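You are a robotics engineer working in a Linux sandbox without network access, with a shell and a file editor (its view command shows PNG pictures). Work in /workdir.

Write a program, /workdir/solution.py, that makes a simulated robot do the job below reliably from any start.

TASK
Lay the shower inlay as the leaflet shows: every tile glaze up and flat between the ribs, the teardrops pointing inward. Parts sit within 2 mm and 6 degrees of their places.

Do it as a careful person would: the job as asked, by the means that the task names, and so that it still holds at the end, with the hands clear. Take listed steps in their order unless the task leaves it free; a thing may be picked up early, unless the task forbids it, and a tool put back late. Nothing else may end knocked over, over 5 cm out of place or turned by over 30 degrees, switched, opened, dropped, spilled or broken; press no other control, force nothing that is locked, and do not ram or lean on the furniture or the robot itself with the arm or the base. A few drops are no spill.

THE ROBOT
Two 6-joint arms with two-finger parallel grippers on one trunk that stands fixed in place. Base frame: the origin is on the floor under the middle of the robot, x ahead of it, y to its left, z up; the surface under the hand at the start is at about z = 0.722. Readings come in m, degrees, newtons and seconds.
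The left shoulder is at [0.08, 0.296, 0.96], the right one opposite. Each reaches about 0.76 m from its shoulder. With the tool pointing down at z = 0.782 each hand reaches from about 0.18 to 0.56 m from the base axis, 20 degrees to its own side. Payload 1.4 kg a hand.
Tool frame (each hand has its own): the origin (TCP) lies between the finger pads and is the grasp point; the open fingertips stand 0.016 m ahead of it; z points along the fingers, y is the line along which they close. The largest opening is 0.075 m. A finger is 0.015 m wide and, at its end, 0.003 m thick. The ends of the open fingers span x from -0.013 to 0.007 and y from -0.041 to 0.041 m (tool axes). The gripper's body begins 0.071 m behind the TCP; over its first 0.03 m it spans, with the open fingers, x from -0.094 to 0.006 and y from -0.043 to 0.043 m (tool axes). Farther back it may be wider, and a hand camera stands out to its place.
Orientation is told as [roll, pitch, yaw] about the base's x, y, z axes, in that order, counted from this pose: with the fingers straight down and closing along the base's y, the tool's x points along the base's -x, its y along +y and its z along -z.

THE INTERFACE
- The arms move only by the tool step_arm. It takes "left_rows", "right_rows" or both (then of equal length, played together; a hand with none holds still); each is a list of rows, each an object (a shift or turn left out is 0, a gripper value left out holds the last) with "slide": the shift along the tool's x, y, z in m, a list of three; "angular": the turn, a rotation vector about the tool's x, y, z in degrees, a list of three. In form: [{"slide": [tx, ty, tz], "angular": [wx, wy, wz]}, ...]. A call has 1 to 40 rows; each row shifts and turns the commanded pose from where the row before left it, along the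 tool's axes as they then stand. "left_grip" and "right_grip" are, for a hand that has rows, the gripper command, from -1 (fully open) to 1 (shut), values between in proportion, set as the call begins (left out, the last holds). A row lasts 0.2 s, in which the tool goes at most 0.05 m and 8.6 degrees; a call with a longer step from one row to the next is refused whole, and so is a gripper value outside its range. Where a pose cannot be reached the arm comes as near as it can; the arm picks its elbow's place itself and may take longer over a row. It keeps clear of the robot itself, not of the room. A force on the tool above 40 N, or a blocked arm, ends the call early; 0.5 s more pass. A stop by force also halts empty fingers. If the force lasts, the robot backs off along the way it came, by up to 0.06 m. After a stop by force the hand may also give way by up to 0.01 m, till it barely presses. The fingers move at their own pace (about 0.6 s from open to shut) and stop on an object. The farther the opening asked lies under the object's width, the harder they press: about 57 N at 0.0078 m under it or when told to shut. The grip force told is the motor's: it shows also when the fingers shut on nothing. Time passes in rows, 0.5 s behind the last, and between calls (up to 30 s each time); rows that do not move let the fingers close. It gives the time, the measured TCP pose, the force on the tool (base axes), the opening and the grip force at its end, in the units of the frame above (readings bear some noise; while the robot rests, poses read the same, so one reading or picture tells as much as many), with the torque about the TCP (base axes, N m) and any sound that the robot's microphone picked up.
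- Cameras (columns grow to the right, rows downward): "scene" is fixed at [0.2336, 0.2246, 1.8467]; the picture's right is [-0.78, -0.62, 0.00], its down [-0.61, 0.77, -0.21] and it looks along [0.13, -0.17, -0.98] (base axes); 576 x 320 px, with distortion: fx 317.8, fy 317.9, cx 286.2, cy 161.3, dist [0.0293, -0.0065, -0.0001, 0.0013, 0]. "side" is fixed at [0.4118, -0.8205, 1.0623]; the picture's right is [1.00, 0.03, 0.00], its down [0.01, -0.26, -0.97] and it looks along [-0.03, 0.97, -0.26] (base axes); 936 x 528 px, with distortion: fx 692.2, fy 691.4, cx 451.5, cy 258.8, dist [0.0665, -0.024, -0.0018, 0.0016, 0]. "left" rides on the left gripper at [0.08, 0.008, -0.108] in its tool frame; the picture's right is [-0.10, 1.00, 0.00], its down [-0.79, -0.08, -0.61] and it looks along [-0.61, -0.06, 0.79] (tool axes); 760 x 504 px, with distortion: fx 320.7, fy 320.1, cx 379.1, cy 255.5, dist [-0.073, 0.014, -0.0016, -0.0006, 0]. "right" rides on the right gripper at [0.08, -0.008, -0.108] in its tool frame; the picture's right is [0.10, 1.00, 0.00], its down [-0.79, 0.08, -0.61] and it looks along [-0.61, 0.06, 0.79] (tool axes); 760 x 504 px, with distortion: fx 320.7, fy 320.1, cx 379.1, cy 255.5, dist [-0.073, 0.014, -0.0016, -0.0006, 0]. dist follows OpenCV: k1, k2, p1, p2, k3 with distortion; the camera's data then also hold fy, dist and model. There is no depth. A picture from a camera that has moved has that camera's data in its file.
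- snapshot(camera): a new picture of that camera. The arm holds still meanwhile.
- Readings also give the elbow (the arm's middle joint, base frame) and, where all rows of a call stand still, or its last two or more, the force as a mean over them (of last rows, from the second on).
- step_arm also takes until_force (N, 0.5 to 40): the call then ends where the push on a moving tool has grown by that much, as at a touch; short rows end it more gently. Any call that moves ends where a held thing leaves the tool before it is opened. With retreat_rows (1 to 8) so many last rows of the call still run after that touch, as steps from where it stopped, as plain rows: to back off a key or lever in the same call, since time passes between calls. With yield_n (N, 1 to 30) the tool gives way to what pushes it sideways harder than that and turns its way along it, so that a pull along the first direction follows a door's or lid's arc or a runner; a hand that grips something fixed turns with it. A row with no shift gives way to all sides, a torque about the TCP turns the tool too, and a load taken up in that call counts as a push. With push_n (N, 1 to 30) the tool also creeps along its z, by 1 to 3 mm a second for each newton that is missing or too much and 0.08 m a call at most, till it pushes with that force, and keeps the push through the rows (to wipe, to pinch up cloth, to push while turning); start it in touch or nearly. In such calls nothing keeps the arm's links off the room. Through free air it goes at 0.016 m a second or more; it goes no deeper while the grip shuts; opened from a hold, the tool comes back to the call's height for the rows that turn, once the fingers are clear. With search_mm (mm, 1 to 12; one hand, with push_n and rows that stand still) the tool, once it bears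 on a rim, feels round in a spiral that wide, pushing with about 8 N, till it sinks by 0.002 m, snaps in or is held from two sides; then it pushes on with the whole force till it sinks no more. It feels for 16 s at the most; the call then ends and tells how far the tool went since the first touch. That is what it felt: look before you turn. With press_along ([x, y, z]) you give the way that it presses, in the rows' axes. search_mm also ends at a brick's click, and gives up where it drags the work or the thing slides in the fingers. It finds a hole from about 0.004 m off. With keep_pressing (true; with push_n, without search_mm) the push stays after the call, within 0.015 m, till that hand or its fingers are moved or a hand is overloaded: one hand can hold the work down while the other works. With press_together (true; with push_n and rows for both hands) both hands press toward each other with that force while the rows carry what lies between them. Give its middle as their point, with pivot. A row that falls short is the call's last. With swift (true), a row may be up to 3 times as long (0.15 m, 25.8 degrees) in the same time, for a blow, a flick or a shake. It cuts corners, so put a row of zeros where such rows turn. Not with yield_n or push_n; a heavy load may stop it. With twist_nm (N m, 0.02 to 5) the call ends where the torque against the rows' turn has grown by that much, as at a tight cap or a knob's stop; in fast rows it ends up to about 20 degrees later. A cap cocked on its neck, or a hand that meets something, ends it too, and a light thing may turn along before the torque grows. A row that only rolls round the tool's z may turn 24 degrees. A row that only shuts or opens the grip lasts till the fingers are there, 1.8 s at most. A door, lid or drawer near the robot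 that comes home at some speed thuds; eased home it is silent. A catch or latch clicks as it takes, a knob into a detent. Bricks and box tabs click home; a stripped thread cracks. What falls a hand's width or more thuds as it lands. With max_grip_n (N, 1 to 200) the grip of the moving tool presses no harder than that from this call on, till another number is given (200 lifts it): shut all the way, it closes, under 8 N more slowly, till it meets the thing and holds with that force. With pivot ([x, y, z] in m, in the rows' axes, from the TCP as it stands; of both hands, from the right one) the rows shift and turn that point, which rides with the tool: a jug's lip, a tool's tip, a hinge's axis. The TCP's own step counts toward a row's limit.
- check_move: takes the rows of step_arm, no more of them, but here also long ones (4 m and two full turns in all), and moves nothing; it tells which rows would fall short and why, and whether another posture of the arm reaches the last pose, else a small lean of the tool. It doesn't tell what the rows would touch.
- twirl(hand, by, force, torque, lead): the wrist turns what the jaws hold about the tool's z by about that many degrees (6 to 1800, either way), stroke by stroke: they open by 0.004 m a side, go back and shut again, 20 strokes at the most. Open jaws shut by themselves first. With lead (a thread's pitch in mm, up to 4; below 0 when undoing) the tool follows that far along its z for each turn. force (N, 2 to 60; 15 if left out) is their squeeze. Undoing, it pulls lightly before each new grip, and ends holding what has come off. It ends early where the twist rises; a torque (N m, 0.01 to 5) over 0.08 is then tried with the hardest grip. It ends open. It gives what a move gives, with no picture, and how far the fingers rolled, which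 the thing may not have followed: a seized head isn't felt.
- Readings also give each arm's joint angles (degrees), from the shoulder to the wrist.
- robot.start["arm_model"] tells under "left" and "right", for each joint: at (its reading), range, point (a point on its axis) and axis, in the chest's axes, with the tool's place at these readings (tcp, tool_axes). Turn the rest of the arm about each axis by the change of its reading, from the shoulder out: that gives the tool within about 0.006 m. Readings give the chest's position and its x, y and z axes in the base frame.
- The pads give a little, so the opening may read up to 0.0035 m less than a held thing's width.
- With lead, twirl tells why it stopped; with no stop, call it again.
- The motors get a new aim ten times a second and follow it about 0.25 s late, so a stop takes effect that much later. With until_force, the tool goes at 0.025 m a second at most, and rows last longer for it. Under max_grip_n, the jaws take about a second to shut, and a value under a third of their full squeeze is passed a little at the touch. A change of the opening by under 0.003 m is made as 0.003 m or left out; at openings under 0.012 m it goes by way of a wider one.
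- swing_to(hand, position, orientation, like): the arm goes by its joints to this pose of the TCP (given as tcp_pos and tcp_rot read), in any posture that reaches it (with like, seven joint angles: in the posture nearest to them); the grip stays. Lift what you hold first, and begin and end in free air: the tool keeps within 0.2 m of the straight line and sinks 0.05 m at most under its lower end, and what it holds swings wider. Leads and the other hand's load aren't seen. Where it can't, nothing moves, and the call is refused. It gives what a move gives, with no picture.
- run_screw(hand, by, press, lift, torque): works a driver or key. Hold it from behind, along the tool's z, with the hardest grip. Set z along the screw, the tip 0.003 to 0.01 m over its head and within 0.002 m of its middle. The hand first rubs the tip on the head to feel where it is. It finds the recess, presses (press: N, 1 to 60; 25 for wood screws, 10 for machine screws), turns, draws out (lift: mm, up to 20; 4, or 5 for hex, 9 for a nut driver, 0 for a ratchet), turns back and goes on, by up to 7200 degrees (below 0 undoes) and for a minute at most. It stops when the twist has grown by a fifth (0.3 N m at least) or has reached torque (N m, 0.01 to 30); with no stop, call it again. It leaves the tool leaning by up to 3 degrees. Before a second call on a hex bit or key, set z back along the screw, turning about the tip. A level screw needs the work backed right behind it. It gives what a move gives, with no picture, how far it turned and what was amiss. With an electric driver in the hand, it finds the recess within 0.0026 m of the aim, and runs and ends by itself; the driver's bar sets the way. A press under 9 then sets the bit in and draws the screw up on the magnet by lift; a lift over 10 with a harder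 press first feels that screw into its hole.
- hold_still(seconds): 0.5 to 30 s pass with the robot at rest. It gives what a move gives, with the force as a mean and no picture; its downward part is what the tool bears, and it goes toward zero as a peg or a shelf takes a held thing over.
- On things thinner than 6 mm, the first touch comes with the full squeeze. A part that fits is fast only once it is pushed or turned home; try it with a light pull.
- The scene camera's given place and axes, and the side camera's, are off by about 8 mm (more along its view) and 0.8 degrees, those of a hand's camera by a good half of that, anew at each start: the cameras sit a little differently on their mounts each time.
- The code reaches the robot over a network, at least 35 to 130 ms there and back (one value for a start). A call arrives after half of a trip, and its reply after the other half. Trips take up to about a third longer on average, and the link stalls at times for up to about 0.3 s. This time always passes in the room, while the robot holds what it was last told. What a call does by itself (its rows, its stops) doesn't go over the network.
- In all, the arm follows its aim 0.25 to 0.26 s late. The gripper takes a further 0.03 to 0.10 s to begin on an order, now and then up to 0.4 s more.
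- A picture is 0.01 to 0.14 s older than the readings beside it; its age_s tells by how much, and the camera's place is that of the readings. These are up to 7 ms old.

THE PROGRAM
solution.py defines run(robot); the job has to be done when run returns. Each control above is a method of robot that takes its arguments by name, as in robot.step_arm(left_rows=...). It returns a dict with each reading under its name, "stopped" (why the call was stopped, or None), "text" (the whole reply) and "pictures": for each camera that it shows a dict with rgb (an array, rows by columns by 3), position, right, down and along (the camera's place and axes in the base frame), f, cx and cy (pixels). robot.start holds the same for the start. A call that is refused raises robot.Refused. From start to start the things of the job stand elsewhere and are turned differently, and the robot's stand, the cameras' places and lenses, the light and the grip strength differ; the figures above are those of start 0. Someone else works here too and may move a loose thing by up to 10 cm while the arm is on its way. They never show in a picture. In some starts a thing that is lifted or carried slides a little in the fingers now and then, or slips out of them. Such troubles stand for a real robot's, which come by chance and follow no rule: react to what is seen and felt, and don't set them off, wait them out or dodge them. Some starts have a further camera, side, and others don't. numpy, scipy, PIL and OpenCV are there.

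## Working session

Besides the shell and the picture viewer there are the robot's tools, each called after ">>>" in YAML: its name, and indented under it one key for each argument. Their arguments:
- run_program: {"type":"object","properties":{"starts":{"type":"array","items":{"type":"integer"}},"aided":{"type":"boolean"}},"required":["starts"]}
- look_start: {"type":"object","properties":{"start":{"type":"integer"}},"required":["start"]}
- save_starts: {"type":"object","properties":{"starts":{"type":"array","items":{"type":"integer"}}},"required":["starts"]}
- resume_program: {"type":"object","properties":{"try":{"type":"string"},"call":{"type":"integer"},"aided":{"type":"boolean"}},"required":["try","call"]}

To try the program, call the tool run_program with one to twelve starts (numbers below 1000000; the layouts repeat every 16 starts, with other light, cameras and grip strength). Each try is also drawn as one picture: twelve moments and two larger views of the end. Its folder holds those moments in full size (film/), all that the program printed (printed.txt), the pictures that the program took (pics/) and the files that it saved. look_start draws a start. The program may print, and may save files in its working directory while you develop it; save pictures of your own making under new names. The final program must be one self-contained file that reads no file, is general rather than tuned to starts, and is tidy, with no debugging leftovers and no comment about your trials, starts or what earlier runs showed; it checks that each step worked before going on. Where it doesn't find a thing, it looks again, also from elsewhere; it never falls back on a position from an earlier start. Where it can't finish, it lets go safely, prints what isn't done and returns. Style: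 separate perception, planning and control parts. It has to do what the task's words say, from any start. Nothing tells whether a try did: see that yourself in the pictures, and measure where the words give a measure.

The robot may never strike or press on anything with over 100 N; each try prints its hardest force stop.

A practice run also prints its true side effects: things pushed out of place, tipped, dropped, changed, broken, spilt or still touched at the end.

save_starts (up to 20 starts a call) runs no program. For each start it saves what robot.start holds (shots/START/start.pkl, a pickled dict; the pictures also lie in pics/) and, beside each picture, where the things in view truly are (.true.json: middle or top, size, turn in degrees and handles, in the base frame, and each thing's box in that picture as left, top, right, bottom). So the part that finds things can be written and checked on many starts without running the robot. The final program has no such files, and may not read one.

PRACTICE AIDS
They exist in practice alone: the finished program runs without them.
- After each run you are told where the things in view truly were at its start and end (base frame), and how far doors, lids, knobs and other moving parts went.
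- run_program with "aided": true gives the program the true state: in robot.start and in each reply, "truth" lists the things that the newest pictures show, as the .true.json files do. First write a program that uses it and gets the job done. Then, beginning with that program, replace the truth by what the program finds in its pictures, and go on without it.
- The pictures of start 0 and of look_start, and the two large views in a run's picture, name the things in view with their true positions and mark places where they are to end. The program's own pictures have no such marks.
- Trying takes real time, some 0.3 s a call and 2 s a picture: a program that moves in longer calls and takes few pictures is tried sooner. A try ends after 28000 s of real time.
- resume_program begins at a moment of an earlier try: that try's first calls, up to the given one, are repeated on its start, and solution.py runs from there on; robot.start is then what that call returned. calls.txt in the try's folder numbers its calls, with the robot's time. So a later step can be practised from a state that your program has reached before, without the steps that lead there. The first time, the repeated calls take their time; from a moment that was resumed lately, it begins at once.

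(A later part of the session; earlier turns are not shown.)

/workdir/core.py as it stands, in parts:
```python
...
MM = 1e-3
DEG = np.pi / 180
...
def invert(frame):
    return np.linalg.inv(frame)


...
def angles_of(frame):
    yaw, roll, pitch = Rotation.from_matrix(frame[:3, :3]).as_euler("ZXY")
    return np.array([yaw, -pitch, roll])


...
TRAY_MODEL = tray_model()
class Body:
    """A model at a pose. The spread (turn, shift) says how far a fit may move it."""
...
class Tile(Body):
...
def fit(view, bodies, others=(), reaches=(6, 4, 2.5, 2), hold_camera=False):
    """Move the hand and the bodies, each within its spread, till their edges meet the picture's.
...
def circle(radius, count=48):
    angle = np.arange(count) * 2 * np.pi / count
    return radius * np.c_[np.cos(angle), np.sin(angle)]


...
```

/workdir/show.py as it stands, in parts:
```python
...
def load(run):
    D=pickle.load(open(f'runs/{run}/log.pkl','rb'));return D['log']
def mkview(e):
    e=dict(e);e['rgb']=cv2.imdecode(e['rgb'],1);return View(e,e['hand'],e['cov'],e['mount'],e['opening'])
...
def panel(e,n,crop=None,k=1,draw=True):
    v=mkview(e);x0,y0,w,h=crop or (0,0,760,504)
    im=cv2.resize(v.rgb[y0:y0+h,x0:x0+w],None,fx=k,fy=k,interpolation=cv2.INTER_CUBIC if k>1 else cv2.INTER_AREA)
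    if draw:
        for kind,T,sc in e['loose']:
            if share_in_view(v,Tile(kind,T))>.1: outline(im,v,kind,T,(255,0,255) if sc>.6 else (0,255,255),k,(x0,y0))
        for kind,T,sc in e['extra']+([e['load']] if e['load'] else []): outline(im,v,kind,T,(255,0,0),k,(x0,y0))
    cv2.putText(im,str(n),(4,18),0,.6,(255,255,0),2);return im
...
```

>>> run_program:
  starts: [6,8,13]

```text
start 6: the program ran to its end; ended at 87 s after 106 calls; force stops 0; side effects: none; picture: runs/016_start6/film.png
truly, at the start (base frame, m): teardrop tile middle [0.413, -0.135, 0.727], turned 167.0 degrees; white octagon tile middle [0.621, -0.064, 0.727], turned -86.0 degrees; white octagon tile middle [0.501, 0.435, 0.727], turned -98.0 degrees; teardrop tile middle [0.397, 0.332, 0.727], turned -53.0 degrees; white octagon tile middle [0.395, -0.043, 0.727], turned -100.0 degrees; red octagon tile middle [0.569, -0.155, 0.727], turned -100.0 degrees; red octagon tile middle [0.396, 0.417, 0.727], turned -79.0 degrees; white octagon tile middle [0.518, -0.062, 0.727], turned -106.0 degrees; teardrop tile middle [0.581, 0.345, 0.727], turned -172.0 degrees; white octagon tile middle [0.498, 0.307, 0.727], turned -94.0 degrees; white octagon tile middle [0.669, 0.38, 0.727], turned -80.0 degrees; teardrop tile middle [0.491, -0.165, 0.727], turned -96.0 degrees; black dot tile middle [0.512, -0.226, 0.727], turned -79.0 degrees; yellow dot tile middle [0.416, 0.481, 0.727], turned -89.0 degrees; black dot tile middle [0.371, -0.232, 0.727], turned -120.0 degrees; black dot tile middle [0.585, 0.531, 0.727], turned -81.0 degrees
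truly, at the end (base frame, m): teardrop tile middle [0.413, -0.135, 0.727], turned 167.0 degrees; white octagon tile middle [0.621, -0.064, 0.727], turned -86.0 degrees; white octagon tile middle [0.501, 0.435, 0.727], turned -98.0 degrees; teardrop tile middle [0.397, 0.332, 0.727], turned -53.0 degrees; white octagon tile middle [0.395, -0.043, 0.727], turned -100.0 degrees; red octagon tile middle [0.569, -0.155, 0.727], turned -100.0 degrees; red octagon tile middle [0.396, 0.417, 0.727], turned -79.0 degrees; white octagon tile middle [0.518, -0.062, 0.727], turned -106.0 degrees; teardrop tile middle [0.581, 0.345, 0.727], turned -172.0 degrees; white octagon tile middle [0.498, 0.307, 0.727], turned -94.0 degrees; white octagon tile middle [0.669, 0.38, 0.727], turned -80.0 degrees; teardrop tile middle [0.491, -0.165, 0.727], turned -96.0 degrees; black dot tile middle [0.512, -0.226, 0.727], turned -79.0 degrees; yellow dot tile middle [0.416, 0.481, 0.727], turned -89.0 degrees; black dot tile middle [0.371, -0.232, 0.727], turned -120.0 degrees; black dot tile middle [0.585, 0.531, 0.727], turned -81.0 degrees

start 8: the program ran to its end; ended at 84 s after 106 calls; force stops 0; side effects: none; picture: runs/016_start8/film.png
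truly, at the start (base frame, m): teardrop tile middle [0.412, -0.213, 0.727], turned 6.0 degrees; white octagon tile middle [0.613, -0.099, 0.727], turned -92.0 degrees; white octagon tile middle [0.496, 0.368, 0.727], turned -78.0 degrees; teardrop tile middle [0.367, 0.28, 0.727], turned 102.0 degrees; white octagon tile middle [0.369, -0.09, 0.727], turned -81.0 degrees; red octagon tile middle [0.58, -0.184, 0.727], turned -80.0 degrees; red octagon tile middle [0.359, 0.386, 0.727], turned -100.0 degrees; white octagon tile middle [0.475, -0.076, 0.727], turned -86.0 degrees; teardrop tile middle [0.578, 0.268, 0.727], turned -152.0 degrees; white octagon tile middle [0.472, 0.281, 0.727], turned -98.0 degrees; white octagon tile middle [0.582, 0.377, 0.727], turned -121.0 degrees; teardrop tile middle [0.5, -0.194, 0.727], turned -96.0 degrees; black dot tile middle [0.531, -0.27, 0.727], turned 170.0 degrees; yellow dot tile middle [0.54, 0.497, 0.727], turned -104.0 degrees; black dot tile middle [0.35, -0.19, 0.727], turned -56.0 degrees; black dot tile middle [0.452, 0.459, 0.727], turned -131.0 degrees
truly, at the end (base frame, m): teardrop tile middle [0.412, -0.213, 0.727], turned 6.0 degrees; white octagon tile middle [0.613, -0.099, 0.727], turned -92.0 degrees; white octagon tile middle [0.496, 0.368, 0.727], turned -78.0 degrees; teardrop tile middle [0.367, 0.28, 0.727], turned 102.0 degrees; white octagon tile middle [0.369, -0.09, 0.727], turned -81.0 degrees; red octagon tile middle [0.58, -0.184, 0.727], turned -80.0 degrees; red octagon tile middle [0.359, 0.386, 0.727], turned -100.0 degrees; white octagon tile middle [0.475, -0.076, 0.727], turned -86.0 degrees; teardrop tile middle [0.578, 0.268, 0.727], turned -152.0 degrees; white octagon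 tile middle [0.472, 0.281, 0.727], turned -98.0 degrees; white octagon tile middle [0.582, 0.377, 0.727], turned -121.0 degrees; teardrop tile middle [0.5, -0.194, 0.727], turned -96.0 degrees; black dot tile middle [0.531, -0.27, 0.727], turned 170.0 degrees; yellow dot tile middle [0.54, 0.497, 0.727], turned -104.0 degrees; black dot tile middle [0.35, -0.19, 0.727], turned -56.0 degrees; black dot tile middle [0.452, 0.459, 0.727], turned -131.0 degrees

start 13: the program ran to its end; ended at 84 s after 106 calls; force stops 0; side effects: none; picture: runs/016_start13/film.png
truly, at the start (base frame, m): teardrop tile middle [0.403, -0.315, 0.727], turned -166.0 degrees; white octagon tile middle [0.604, -0.211, 0.727], turned -85.0 degrees; white octagon tile middle [0.492, 0.261, 0.727], turned -92.0 degrees; teardrop tile middle [0.38, 0.166, 0.727], turned -79.0 degrees; white octagon tile middle [0.364, -0.175, 0.727], turned -87.0 degrees; red octagon tile middle [0.59, -0.326, 0.727], turned -88.0 degrees; red octagon tile middle [0.366, 0.292, 0.727], turned -172.0 degrees; white octagon tile middle [0.513, -0.218, 0.727], turned -71.0 degrees; teardrop tile middle [0.597, 0.156, 0.727], turned 171.0 degrees; white octagon tile middle [0.513, 0.16, 0.727], turned -85.0 degrees; white octagon tile middle [0.583, 0.265, 0.727], turned -132.0 degrees; teardrop tile middle [0.506, -0.305, 0.727], turned -151.0 degrees; black dot tile middle [0.47, -0.38, 0.727], turned -96.0 degrees; yellow dot tile middle [0.427, 0.299, 0.727], turned -64.0 degrees; black dot tile middle [0.365, -0.409, 0.727], turned -175.0 degrees; black dot tile middle [0.48, 0.364, 0.727], turned -133.0 degrees
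truly, at the end (base frame, m): teardrop tile middle [0.403, -0.315, 0.727], turned -166.0 degrees; white octagon tile middle [0.604, -0.211, 0.727], turned -85.0 degrees; white octagon tile middle [0.492, 0.261, 0.727], turned -92.0 degrees; teardrop tile middle [0.38, 0.166, 0.727], turned -79.0 degrees; white octagon tile middle [0.364, -0.175, 0.727], turned -87.0 degrees; red octagon tile middle [0.59, -0.326, 0.727], turned -88.0 degrees; red octagon tile middle [0.366, 0.292, 0.727], turned -172.0 degrees; white octagon tile middle [0.513, -0.218, 0.727], turned -71.0 degrees; teardrop tile middle [0.597, 0.156, 0.727], turned 171.0 degrees; white octagon tile middle [0.513, 0.16, 0.727], turned -85.0 degrees; white octagon tile middle [0.583, 0.265, 0.727], turned -132.0 degrees; teardrop tile middle [0.506, -0.305, 0.727], turned -151.0 degrees; black dot tile middle [0.47, -0.38, 0.727], turned -96.0 degrees; yellow dot tile middle [0.427, 0.299, 0.727], turned -64.0 degrees; black dot tile middle [0.365, -0.409, 0.727], turned -175.0 degrees; black dot tile middle [0.48, 0.364, 0.727], turned -133.0 degrees
```

```bash
cd /workdir; for s in 6 8 13; do cat runs/016_start$s/log.txt | sed 's/0000[0-9]*//g; s/9999[0-9]*/9/g' | cut -c1-190; echo; done
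```

```text
move J [ -4.  50.  45.  55. -10. -92.] px [[0.2, -0.2], [0.2, -0.2], [0.1, -0.1]] read [0.  0.  0.  0.  0.1 0. ] F [-1.3 -0.6 -0.2]
    adjust [  0.   0.   0.   0.   0. -10.] lag [-0.63  0.91  1.38] F [0.5 0.3 0.3]
adj  J [ -4.  50.  46.  54. -11. -92.] px [[-0.3, -0.3], [-0.3, -0.3], [-0.2, -0.2]] read [ 0.   0.   0.  -0.1  0.1 -0.2] F [0.5 0.3 0.3]
    adjust [0.  0.  0.3 1.5 0.  0. ] lag [0.15 0.6  0.41] F [-0.5  0.1  0.3]
adj  J [ -4.  51.  46.  53. -11. -92.] px [[-0.2, -0.3], [-0.2, -0.3], [-0.1, -0.2]] read [ 0.   0.   0.  -0.1  0.1 -0.1] F [-0.5  0.1  0.3]
move J [-31.  60.  39.  72.   3. -29.] px [[-0.1, 0.2], [-0.3, 0.0], [-0.1, 0.1]] read [0.  0.  0.  0.  0.  0.1] F [-2.3  0.9  0.1]
    adjust [  0.   0.   0.   0.   0. -10.] lag [0.49 0.56 1.7 ] F [-0.4  1.1  0.8]
adj  J [-31.  61.  39.  70.   3. -29.] px [[-0.3, -0.2], [-0.3, -0.2], [-0.1, -0.1]] read [ 0.1  0.  -0.  -0.1  0.  -0.1] F [-0.4  1.1  0.8]
    adjust [0.  0.  0.3 1.5 0.  0. ] lag [-0.44  0.24  1.2 ] F [-1.   0.5  0.2]
adj  J [-31.  61.  39.  70.   3. -29.] px [[-0.0, 0.1], [-0.0, 0.1], [-0.0, 0.1]] read [ 0.   0.   0.   0.1 -0.1  0. ] F [-1.   0.5  0.2]
move J [-1. 70. 19. 58.  0.  1.] px [[0.1, -0.2], [0.1, -0.2], [0.0, -0.0]] read [0.  0.  0.  0.  0.  0.2] F [-3.6 -0.4 -0.5]
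    adjust [  0.   0.   0.   0.   0. -10.] lag [-0.35 -1.33  0.85] F [-0.9  0.4 -0.6]
adj  J [-1. 70. 21. 56.  0.  1.] px [[0.2, -0.1], [0.2, -0.1], [0.0, -0.1]] read [ 0.   0.   0.   0.   0.  -0.1] F [-0.9  0.4 -0.6]
    adjust [0.  0.  0.3 1.5 0.  0. ] lag [ 0.98 -1.23  1.76] F [ 3.1  0.1 -0.3]
adj  J [-1. 69. 22. 55.  0.  1.] px [[1.5, 14.3], [0.4, 1.39], [0.2, 0.2]] read [-0.  -0.  -0.1 -0.  -0.2 -0.5] F [ 3.1  0.1 -0.3]
move J [12. 28. 98. 47. -7. 47.] px [[0.0, -0.0], [0.0, -0.0], [0.0, 0.0]] read [ 0.   0.   0.  -0.1  0.   0. ] F [ 1.3 -0.1 -0.7]
    adjust [  0.   0.   0.   0.   0. -10.] lag [-0.21  0.49  0.81] F [-0.2  0.   0.8]
adj  J [12. 29. 99. 45. -7. 47.] px [[0.3, -0.1], [0.3, -0.1], [0.2, -0.0]] read [ 0.   0.   0.  -0.1  0.   0. ] F [-0.2  0.   0.8]
    adjust [0.  0.  0.3 1.5 0.  0. ] lag [-0.47  0.39  0.6 ] F [-0.5 -0.1  0.4]
adj  J [12. 29. 99. 45. -7. 48.] px [[-0.1, 0.1], [-0.1, 0.2], [-0.1, 0.1]] read [0.  0.  0.  0.1 0.  0. ] F [-0.5 -0.1  0.4]
move J [-27.  77.   6.  80.   2. -63.] px [[-17.5, -9.1], [-9.39, -4.69], [-0.1, 0.1]] read [ 0.1  0.2  0.  -1.2  0.2 -1.2] F [ 2.  -1.7 -0.9]
    adjust [  0.   0.   0.   0.   0. -10.] lag [ 0.83  0.54 -0.1 ] F [-1.7  1.1 -0.4]
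adj  J [-27.  75.  12.  75.   2. -63.] px [[0.5, 0.4], [0.5, 0.3], [0.2, 0.3]] read [ 0.  -0.1  0.   0.2 -0.1  0.2] F [-1.7  1.1 -0.4]
    adjust [0.  0.  0.3 1.5 0.  0. ] lag [-0.36  0.74  0.1 ] F [-1.5  1.2  0.4]
adj  J [-27.  75.  12.  75.   2. -63.] px [[0.3, 0.2], [0.3, 0.2], [0.2, 0.1]] read [0.  0.  0.  0.1 0.  0.1] F [-1.5  1.2  0.4]

move J [ -4.  50.  44.  55. -10. -92.] px [[0.1, -0.1], [0.2, -0.1], [0.1, -0.1]] read [0.  0.  0.  0.1 0.1 0.1] F [-3.1  0.1 -0.4]
    adjust [  0.   0.   0.   0.   0. -10.] lag [0.15 0.4  0.91] F [-0.1 -0.1  0.5]
adj  J [ -4.  50.  46.  53. -11. -92.] px [[-1.5, -0.5], [-1.39, -0.4], [-0.6, -0.2]] read [ 0.   0.1  0.1 -0.5  0.5 -0.3] F [-0.1 -0.1  0.5]
    adjust [0.  0.  0.3 1.5 0.  0. ] lag [-1.08  0.81 -0.  ] F [-2.3 -0.2  0. ]
adj  J [ -4.  50.  46.  53. -10. -92.] px [[0.2, -0.1], [0.2, -0.1], [0.1, -0.0]] read [0.  0.  0.  0.1 0.  0. ] F [-2.3 -0.2  0. ]
move J [-31.  61.  38.  72.   2. -29.] px [[-0.2, -0.3], [-0.2, -0.1], [-0.2, -0.0]] read [ 0.   0.   0.   0.   0.  -0.1] F [0.1 0.9 1.3]
    adjust [  0.   0.   0.   0.   0. -10.] lag [0.82 0.35 1.31] F [-1.5  1.4 -0.2]
adj  J [-31.  61.  38.  71.   2. -29.] px [[-0.1, 0.2], [0.1, 0.1], [0.1, 0.0]] read [ 0.   0.   0.   0.  -0.1  0. ] F [-1.5  1.4 -0.2]
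    adjust [0.  0.  0.3 1.5 0.  0. ] lag [ 0.63 -0.01  0.99] F [-2.1  1.7 -0.2]
adj  J [-31.  62.  38.  71.   2. -29.] px [[0.0, 0.1], [0.0, -0.0], [-0.0, 0.1]] read [0. 0. 0. 0. 0. 0.] F [-2.1  1.7 -0.2]
move J [-1. 69. 21. 57.  0.  1.] px [[0.1, 0.2], [0.1, 0.2], [0.1, 0.2]] read [0.  0.  0.  0.1 0.  0.1] F [-2.9  0.5  0.1]
    adjust [  0.   0.   0.   0.   0. -10.] lag [-1.05  0.27  0.35] F [-1.5  0.4  0.2]
adj  J [-1. 69. 22. 55.  0.  1.] px [[0.2, 0.2], [0.1, 0.2], [0.0, 0.1]] read [0.  0.  0.  0.1 0.1 0. ] F [-1.5  0.4  0.2]
    adjust [0.  0.  0.3 1.5 0.  0. ] lag [ 0.84 -0.45  2.05] F [-4.2  0.1 -0.5]
adj  J [-1. 70. 19. 57.  0.  1.] px [[0.1, 0.3], [0.0, 0.2], [0.1, 0.2]] read [ 0.  -0.1 -0.   0.1  0.   0.1] F [-4.2  0.1 -0.5]
move J [12. 28. 99. 47. -7. 48.] px [[0.6, -0.4], [0.6, -0.3], [0.69, -0.6]] read [ 0.   0.   0.  -0.3 -0.2 -0.3] F [-0.3  0.7 -1. ]
    adjust [  0.   0.   0.   0.   0. -10.] lag [-0.44  0.17  1.2 ] F [-1.1 -0.3  1.1]
adj  J [12. 29. 99. 45. -7. 48.] px [[0.3, -0.2], [0.2, -0.2], [0.1, -0.1]] read [ 0.   0.   0.  -0.1  0.   0. ] F [-1.1 -0.3  1.1]
    adjust [0.  0.  0.3 1.5 0.  0. ] lag [-0.13  0.3   0.78] F [-0.7 -0.3  0.6]
adj  J [12. 29. 99. 45. -7. 48.] px [[-0.1, 0.1], [-0.1, 0.1], [-0.1, 0.0]] read [0.  0.  0.  0.1 0.  0. ] F [-0.7 -0.3  0.6]
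move J [-27.  75.  10.  77.   2. -63.] px [[0.1, 0.1], [0.1, 0.1], [0.1, 0.1]] read [ 0.  -0.1 -0.   0.1  0.   0. ] F [-2.5  1.7  0.4]
    adjust [  0.   0.   0.   0.   0. -10.] lag [-0.69  0.91 -0.83] F [ 2.5 -1.8  1.1]
adj  J [-27.  75.  13.  75.   2. -63.] px [[-0.2, 0.0], [-0.2, -0.0], [-0.1, 0.0]] read [-0.   0.1  0.  -0.1 -0.  -0. ] F [ 2.5 -1.8  1.1]
    adjust [0.  0.  0.3 1.5 0.  0. ] lag [0.85 0.23 1.06] F [-2.5  2.6  0.2]
adj  J [-27.  75.  11.  75.   2. -63.] px [[0.2, -0.0], [0.2, 0.1], [0.1, -0.0]] read [0.  0.  0.  0.1 0.  0.1] F [-2.5  2.6  0.2]

move J [ -4.  50.  44.  56. -10. -92.] px [[-0.0, -0.1], [-0.0, -0.1], [-0.0, -0.1]] read [-0.  -0.   0.1 -0.   0.   0. ] F [-0.8  0.4  0. ]
    adjust [  0.   0.   0.   0.   0. -10.] lag [0.17 1.01 0.48] F [ 0.1 -1.2  0.8]
adj  J [ -4.  51.  45.  54. -11. -92.] px [[-0.3, -0.2], [-0.3, -0.3], [-0.2, -0.2]] read [-0.  -0.   0.1 -0.1  0.  -0.2] F [ 0.1 -1.2  0.8]
    adjust [0.  0.  0.3 1.5 0.  0. ] lag [0.14 0.97 0.  ] F [-1.  -0.1  1.2]
adj  J [ -3.  51.  45.  54. -11. -92.] px [[-0.1, -0.2], [-0.1, -0.2], [-0.1, -0.1]] read [ 0.   0.   0.   0.   0.  -0.1] F [-1.  -0.1  1.2]
move J [-31.  61.  38.  72.   3. -29.] px [[-0.2, 0.0], [-0.2, 0.0], [-0.1, 0.0]] read [ 0.1  0.   0.  -0.1 -0.1  0. ] F [-0.7  0.5  0.5]
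    adjust [  0.   0.   0.   0.   0. -10.] lag [0.54 0.39 0.82] F [ 0.3 -0.5 -0.1]
adj  J [-31.  62.  39.  71.   3. -29.] px [[-0.2, -0.1], [-0.2, -0.1], [-0.1, -0.1]] read [ 0.   0.   0.  -0.1  0.1 -0.1] F [ 0.3 -0.5 -0.1]
    adjust [0.  0.  0.3 1.5 0.  0. ] lag [ 1.49 -0.84  0.6 ] F [0.9 0.1 0.2]
adj  J [-31.  62.  37.  71.   3. -29.] px [[-0.1, -0.1], [-0.1, -0.1], [-0.0, -0.1]] read [ 0.   0.1  0.  -0.1  0.1 -0.1] F [0.9 0.1 0.2]
move J [-1. 68. 23. 56.  0.  1.] px [[0.4, 0.3], [0.4, 0.4], [0.5, 0.1]] read [0.  0.  0.  0.2 0.  0.1] F [-2.4  0.8 -0.7]
    adjust [  0.   0.   0.   0.   0. -10.] lag [-1.23 -0.27  1.25] F [-0.2 -0.2  1.3]
adj  J [-1. 68. 24. 54.  0.  1.] px [[0.3, -0.4], [0.3, -0.4], [0.1, -0.2]] read [ 0.   0.   0.  -0.1  0.1 -0.1] F [-0.2 -0.2  1.3]
    adjust [0.  0.  0.3 1.5 0.  0. ] lag [-0.4  -0.2   1.75] F [ 0.4 -0.1 -0.6]
adj  J [-1. 69. 22. 55.  0.  1.] px [[-0.1, -0.1], [0.1, -0.1], [-0.0, 0.0]] read [ 0.   0.   0.   0.3 -0.3 -0.3] F [ 0.4 -0.1 -0.6]
move J [12. 28. 98. 47. -7. 48.] px [[0.1, 0.69], [0.1, 0.1], [0.0, 0.1]] read [0. 0. 0. 0. 0. 0.] F [ 0.5  0.2 -0.7]
    adjust [  0.   0.   0.   0.   0. -10.] lag [0.2  1.24 1.48] F [0.1 0.7 0.9]
adj  J [12. 29. 99. 45. -7. 48.] px [[0.1, 0.2], [0.2, -0.1], [-0.2, 0.3]] read [ 0.   0.   0.  -0.1 -0.1  0. ] F [0.1 0.7 0.9]
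    adjust [0.  0.  0.3 1.5 0.  0. ] lag [-1.11  1.64  0.38] F [-0.9  0.  -0.2]
adj  J [12. 29. 99. 45. -7. 48.] px [[0.1, 0.1], [0.1, 0.1], [-0.0, -0.0]] read [ 0.   0.   0.   0.  -0.2  0. ] F [-0.9  0.  -0.2]
move J [-27.  75.  10.  77.   2. -63.] px [[2.79, 1.6], [1.7, 1.39], [0.3, 0.2]] read [ 0.   0.   0.  -0.1  0.2 -0.6] F [ 2.8 -2.  -0.7]
    adjust [  0.   0.   0.   0.   0. -10.] lag [-0.16  0.55  0.46] F [-1.8  1.8  0.2]
adj  J [-27.  73.  16.  73.   2. -63.] px [[0.4, 0.4], [0.69, 0.4], [0.3, 0.2]] read [ 0.   0.   0.   0.2 -0.1  0.1] F [-1.8  1.8  0.2]
    adjust [0.  0.  0.3 1.5 0.  0. ] lag [-1.87  0.9   0.67] F [ 2.4 -2.  -0.2]
adj  J [-27.  74.  13.  75.   2. -63.] px [[-0.3, -0.0], [-0.2, -0.1], [-0.2, 0.0]] read [0. 0. 0. 0. 0. 0.] F [ 2.4 -2.  -0.2]
```

```bash
cd /workdir; grep -E "PLAN|took|load|left the tool" runs/008_start0/log.txt | awk '/PLAN/{print substr($0,1,60);n=0;next} /took/{print;next} /left the/{print "SLIP";next} {n++; if(n<=2){sub(/.*load/,"   load");print}}' | cut -c1-110 | head -100
```

```text
PLAN green tile at (-94, 0) mm in the tray left cost 1.89 fr
  took 0.0136 36.4
SLIP
PLAN green tile at (94, 0) mm in the tray left cost 1.83 fro
  took 0.0136 45.9
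   load 0.82/11 g[ 64.33   0.   -21.53][  0.99 -10.61  -7.88] w13.3
   load 0.76/11 g[ 64.4    0.   -21.51][  0.69 -10.53  -7.55] w13.3
PLAN green tile at (-94, 0) mm in the tray left cost 1.99 fr
  took 0.0136 35.6
   load 1.00/110 g[ 55.27   0.86 -10.13][-179.78   -0.69   -5.03] w13.6
   load 1.00/111 g[ 55.33   0.82 -10.59][-179.79   -0.68   -5.26] w13.6
PLAN red tile at (0, 28) mm in the tray left cost 0.31 from 
  took 0.0533 22.4
   load 0.96/76 g[ 3.91  0.03 -4.31][90.11  0.04  0.1 ] w53.3
   load 0.96/87 g[ 3.79  0.06 -4.14][90.12  0.15  0.24] w53.3
PLAN red tile at (0, -28) mm in the tray right cost 0.9 from
  took 0.053 21.4
   load 0.96/77 g[ 0.76 -0.02 -7.54][-44.13  -9.96  -9.84] w53.0
   load 0.78/75 g[ 0.65 -0.3  -7.62][-44.17 -10.01 -11.  ] w53.0
PLAN white tile at (57, 28) mm in the tray left cost 0.39 fr
  took 0.0533 21.6
SLIP
PLAN white tile at (-57, 28) mm in the tray left cost 0.39 f
  took 0.0533 22.5
   load 1.00/87 g[ 5.5   0.06 -2.87][-0.18 -0.58  0.08] w53.3
   load 0.84/87 g[ 5.29  0.09 -2.47][-0.15 -1.24 -0.06] w53.3
PLAN white tile at (0, -86) mm in the tray right cost 0.46 f
  took 0.0533 21.8
   load 0.82/90 g[ 4.87  0.06 -4.63][44.68 -0.06 -0.39] w53.3
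   load 0.68/88 g[ 2.76  0.46 -1.69][44.61 -1.61  0.91] w53.3
PLAN white tile at (57, -28) mm in the tray left cost 0.47 f
  took 0.0533 20.7
   load 0.98/88 g[ 4.48  0.05 -4.58][-0.09 -1.19 -0.24] w53.3
   load 1.00/87 g[ 4.73  0.02 -4.77][ 0.05 -0.76 -0.11] w53.3
PLAN white tile at (0, 86) mm in the tray left cost 0.49 fro
  took 0.0533 21.8
   load 0.84/79 g[ 5.62 -0.04 -4.4 ][89.92  0.38 -0.81] w53.3
   load 0.70/88 g[ 5.76 -0.08 -4.57][89.9   0.67 -0.83] w53.3
PLAN white tile at (57, 28) mm in the tray left cost 0.55 fr
  took 0.0533 21.8
   load 0.93/74 g[ 2.84  0.07 -3.55][44.8  -3.53  3.75] w53.3
   load 0.99/59 g[ 2.76  0.04 -3.33][44.6  -3.74  3.99] w53.3
PLAN white tile at (-57, -28) mm in the tray right cost 0.57
  took 0.0533 21.8
   load 0.87/89 g[ 4.63 -0.08 -5.81][45.    0.1  -0.91] w53.0
   load 0.88/89 g[ 5.11  0.06 -6.45][44.93  0.1  -1.18] w53.0
PLAN blue tile at (-57, -86) mm in the tray right cost 0.45 
  took 0.053 21.4
SLIP
PLAN blue tile at (-57, -86) mm in the tray left cost 0.46 f
  took 0.0533 21.5
   load 0.99/88 g[ 4.67  0.09 -4.99][-0.16  0.14 -0.27] w53.3
   load 0.93/88 g[ 4.73  0.07 -5.07][-0.19  0.17 -0.2 ] w53.3
PLAN blue tile at (-57, 86) mm in the tray left cost 0.76 fr
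  took 0.0533 22.2
   load 0.99/86 g[ 3.73  0.05 -3.45][-0.15  0.45  0.1 ] w53.3
   load 0.83/88 g[ 3.82  0.05 -3.56][-0.16  0.22 -0.36] w53.3
PLAN blue tile at (57, -86) mm in the tray right cost 0.94 f
  took 0.053 21.8
   load 0.98/88 g[ 0.75 -0.04 -6.19][89.94  0.32 13.98] w53.0
   load 0.91/88 g[ 0.95 -0.14 -6.33][89.7  -0.13 13.68] w53.0
PLAN blue tile at (57, 86) mm in the tray left cost 1.35 fro
  took 0.053 21.5
   load 1.00/85 g[ 0.96  0.13 -2.62][-136.61   13.8   -13.15] w53.0
   load 0.71/82 g[ 1.27  0.07 -3.17][-136.42   13.72  -13.11] w53.0
PLAN yellow tile at (28, 0) mm in the tray left cost 0.48 fr
  took 0.0201 16.3
   load 1.00/26 g[ 4.51  0.   -4.82][90.15  0.54  0.52] w20.1
   load 1.00/26 g[ 4.55  0.   -4.84][90.03  0.79  0.75] w20.1
PLAN black tile at (-28, -57) mm in the tray right cost 0.54
  took 0.0198 16.6
   load 1.00/26 g[ 4.27  0.   -5.58][89.91 -0.22  0.34] w19.8
   load 1.00/26 g[ 4.29  0.   -5.6 ][89.92 -0.33  0.52] w19.8
PLAN black tile at (28, 57) mm in the tray left cost 0.6 fro
  took 0.0201 15.8
   load 1.00/26 g[ 3.48 -0.   -3.9 ][89.9   0.14 -0.27] w20.1
   load 1.00/26 g[ 3.51 -0.   -3.86][89.89  0.25 -0.36] w20.1
PLAN yellow tile at (-28, 0) mm in the tray left cost 0.66 f
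  took 0.0201 16.9
   load 0.93/28 g[ 3.64 -0.24 -5.5 ][-0.04  0.35 -0.37] w20.1
   load 0.69/26 g[ 3.66 -0.24 -5.47][ 0.02  0.43 -0.54] w20.1
PLAN black tile at (28, -57) mm in the tray right cost 0.89 
  took 0.0198 17.3
   load 1.00/27 g[-0.79 -0.37 -5.45][-90.01  -0.01 -12.74] w19.8
   load 0.99/29 g[-0.63 -0.66 -5.64][-89.72  -0.32 -12.58] w19.8
PLAN black tile at (-28, 57) mm in the tray right cost 1.72 
  took 0.0195 16.9
   load 1.00/26 g[-2.08 -0.   -3.5 ][ -0.04 -23.88   0.04] w19.5
   load 1.00/26 g[-2.07 -0.   -3.5 ][ -0.04 -23.89   0.02] w19.5
```

```bash
cd /workdir; grep -A3 -E "left the tool|changed by as much" runs/012_start13/log.txt runs/012_start6/log.txt | grep "#" | cut -c1-110; grep "#" runs/012_start13/log.txt | tail -22 | cut -c1-12,50-90 | tr '\n' ';'; python - <<'E'
from show import *
def pn(run,n): 
    L=load(run);return panel(L[n],n,None,.66,False)
ims=[pn('012_start13',17),pn('012_start13',-1),pn('012_start13',-2),pn('012_start6',-1),pn('012_start6',-2),pn('012_start8',-1)]
cv2.imwrite('tmp/v.png',np.vstack([np.hstack(ims[:3]),np.hstack(ims[3:])])[...,::-1])
E
```

```text
runs/012_start13/log.txt-  #17 l sure11 d[-0.1  -0.64  0.72 10.29  3.44  0.56] z157.6 loose 20
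runs/012_start6/log.txt-  #54 r sure11 d[ 0.    0.24  0.06 -1.04 -0.86 -0.38] z135.9 loose 18
runs/012_start6/log.txt-  #55 r sure10 d[-0.01  0.14  0.06 -0.61  0.47 -0.55] z137.2 loose 18
  #194 r sur0.37] z145.5 loose 18;  #195 l sur0.08] z155.9 loose 18;  #196 l sur1.66] z135.6 loose 18;  #197 l sur2.31] z75.8 loose 18;  #198 r sur0.16] z142.5 loose 18;  #199 l sur4.12] z106.7 loose 18;  #200 r sur0.09] z144.9 loose 18;  #201 l sur0.63] z117.1 loose 18;  #202 l sur loose 18;  #203 l sur1.19] z74.4 loose 18;  #204 r surz147.2 loose 18;  #205 r surz120.4 loose 18;  #206 r surloose 18;  #207 l sur loose 18;  #208 r surz121.6 loose 18;  #209 r sur0.3 ] z124.6 loose 18;  #210 r sur0.25] z148.6 loose 18;  #211 l sur0.21] z139.6 loose 18;  #212 l sur0.89] z146.2 loose 18;  #213 l sur0.96] z152.6 loose 18;  #214 l sur0.71] z96.0;  #215 r sur0.62] z93.6;
```

View /workdir/tmp/v.png

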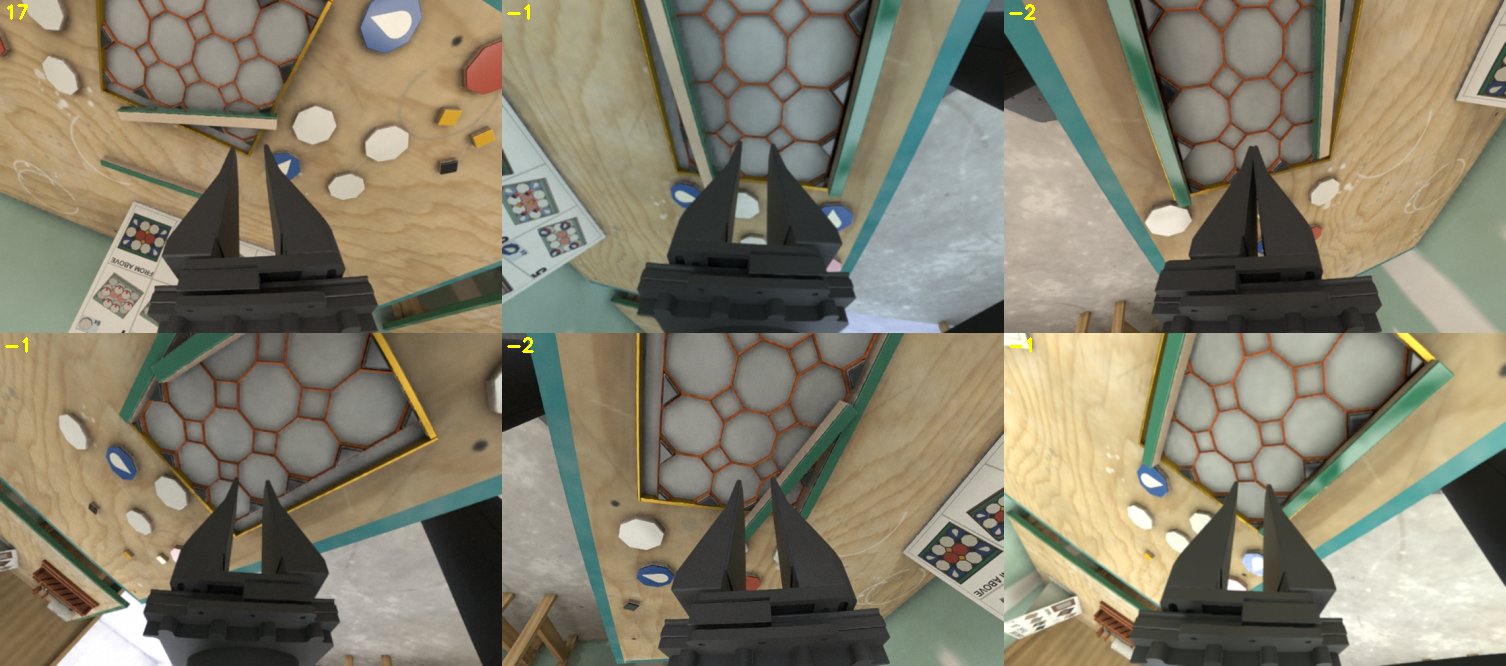

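```bash
cd /workdir; ls runs/012_start13/film; python - <<'E'
import cv2,glob,numpy as np
rows=[]
for r in ('012_start13','012_start8'):
    fs=sorted(glob.glob(f'runs/{r}/film/*.png'));a,b=cv2.imread(fs[0]),cv2.imread(fs[-1]);print(a.shape,fs[-1])
    b=cv2.resize(b,a.shape[1::-1]);rows.append(np.hstack([a,b,cv2.addWeighted(a,.5,b,.5,0)]))
im=np.vstack(rows);cv2.imwrite('tmp/v.png',cv2.resize(im,None,fx=1600/im.shape[1],fy=1600/im.shape[1],interpolation=cv2.INTER_AREA))
E
```

```text
00_0s.png
01_43s.png
02_96s.png
03_143s.png
04_207s.png
05_302s.png
06_379s.png
07_533s.png
08_741s.png
09_926s.png
10_1085s.png
11_1232s.png
(400, 640, 3) runs/012_start13/film/11_1232s.png
(400, 640, 3) runs/012_start8/film/11_446s.png
```

View /workdir/tmp/v.png

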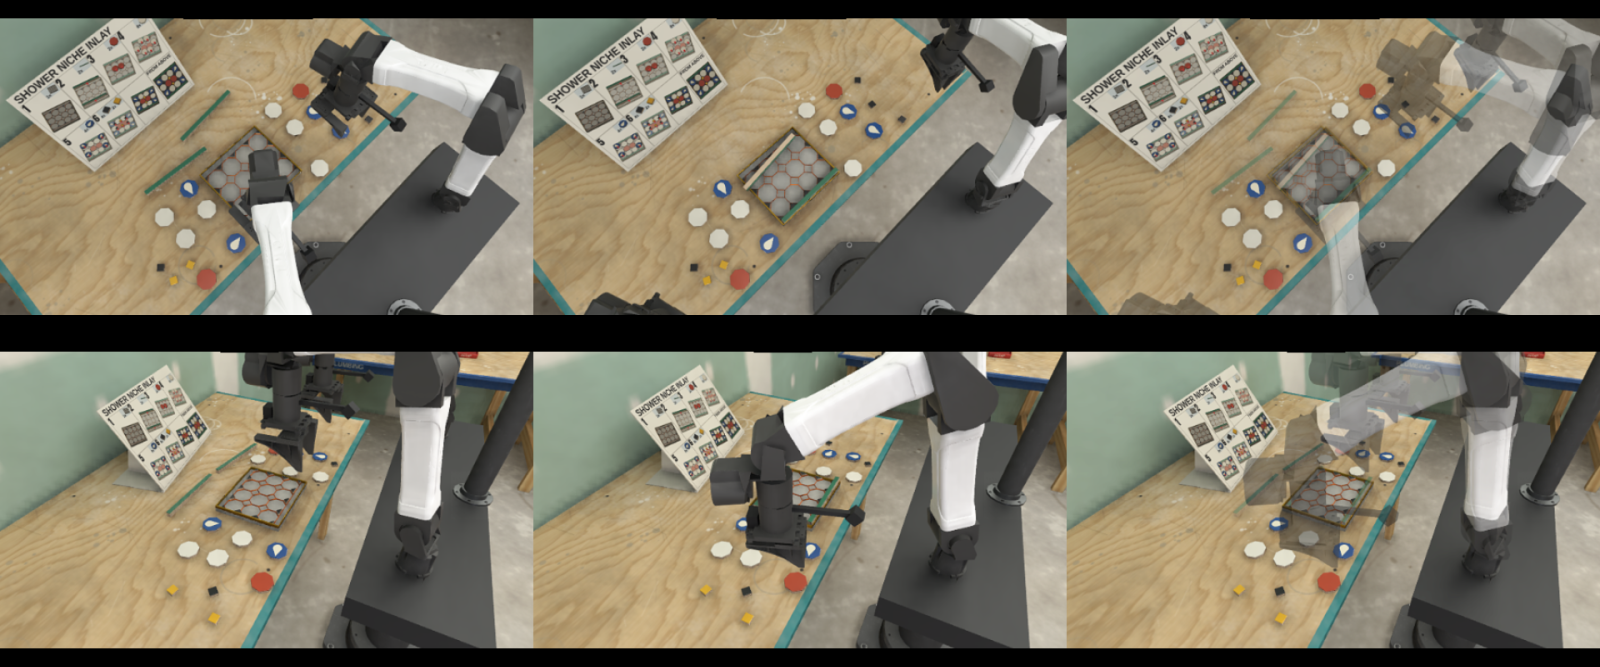

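```bash
cd /workdir; cat > y5.py <<'E'
from show import *
def dbg(run,n,sp):
    e=load(run)[n];v=mkview(e)
    t=Tile('green',v.hand@e['grip0'],sp);t.in_hand=True
    r=fit(v,[t],[Body(TRAY_MODEL,e['tray'])],reaches=(5,3,2,2),hold_camera=True)
    g=invert(v.hand)@t.pose;print(run,n,round(t.score,2),t.seen,g[:3,3]/MM,angles_of(g)/DEG)
    k=2.4;x0,y0=320,20
    im=cv2.resize(v.rgb[y0:y0+380,x0:x0+130],None,fx=k,fy=k,interpolation=cv2.INTER_CUBIC)
    for p,m,c in zip(r[1],r[2],r[3]): cv2.circle(im,tuple(np.round((p-(x0,y0)+.5)*k-.5).astype(int)),1,(0,255,0) if c>.5 and abs(m)<1 else (255,0,0) if c>.5 else (255,255,0),-1)
    return im
sp=np.array([.2*DEG,.4*DEG,.2*DEG,2*MM,.15*MM,.4*MM])
cv2.imwrite('tmp/v.png',np.hstack([dbg('012_start10',n,sp) for n in (14,18,23,43,57)])[...,::-1])
E
python y5.py
```

```text
012_start10 14 0.76 117 [51.49  0.03 -4.59] [-0.21  4.92 -0.  ]
012_start10 18 0.52 116 [51.46  0.18 -4.65] [-0.7   4.97 -0.04]
012_start10 23 0.35 116 [51.54  0.02 -4.73] [ 0.07  5.29 -0.03]
012_start10 43 0.91 86 [65.97 -0.11 -8.65] [-0.04 -0.01  0.05]
012_start10 57 0.72 62 [66.05 -0.04 -8.78] [0.07 0.07 0.02]
```

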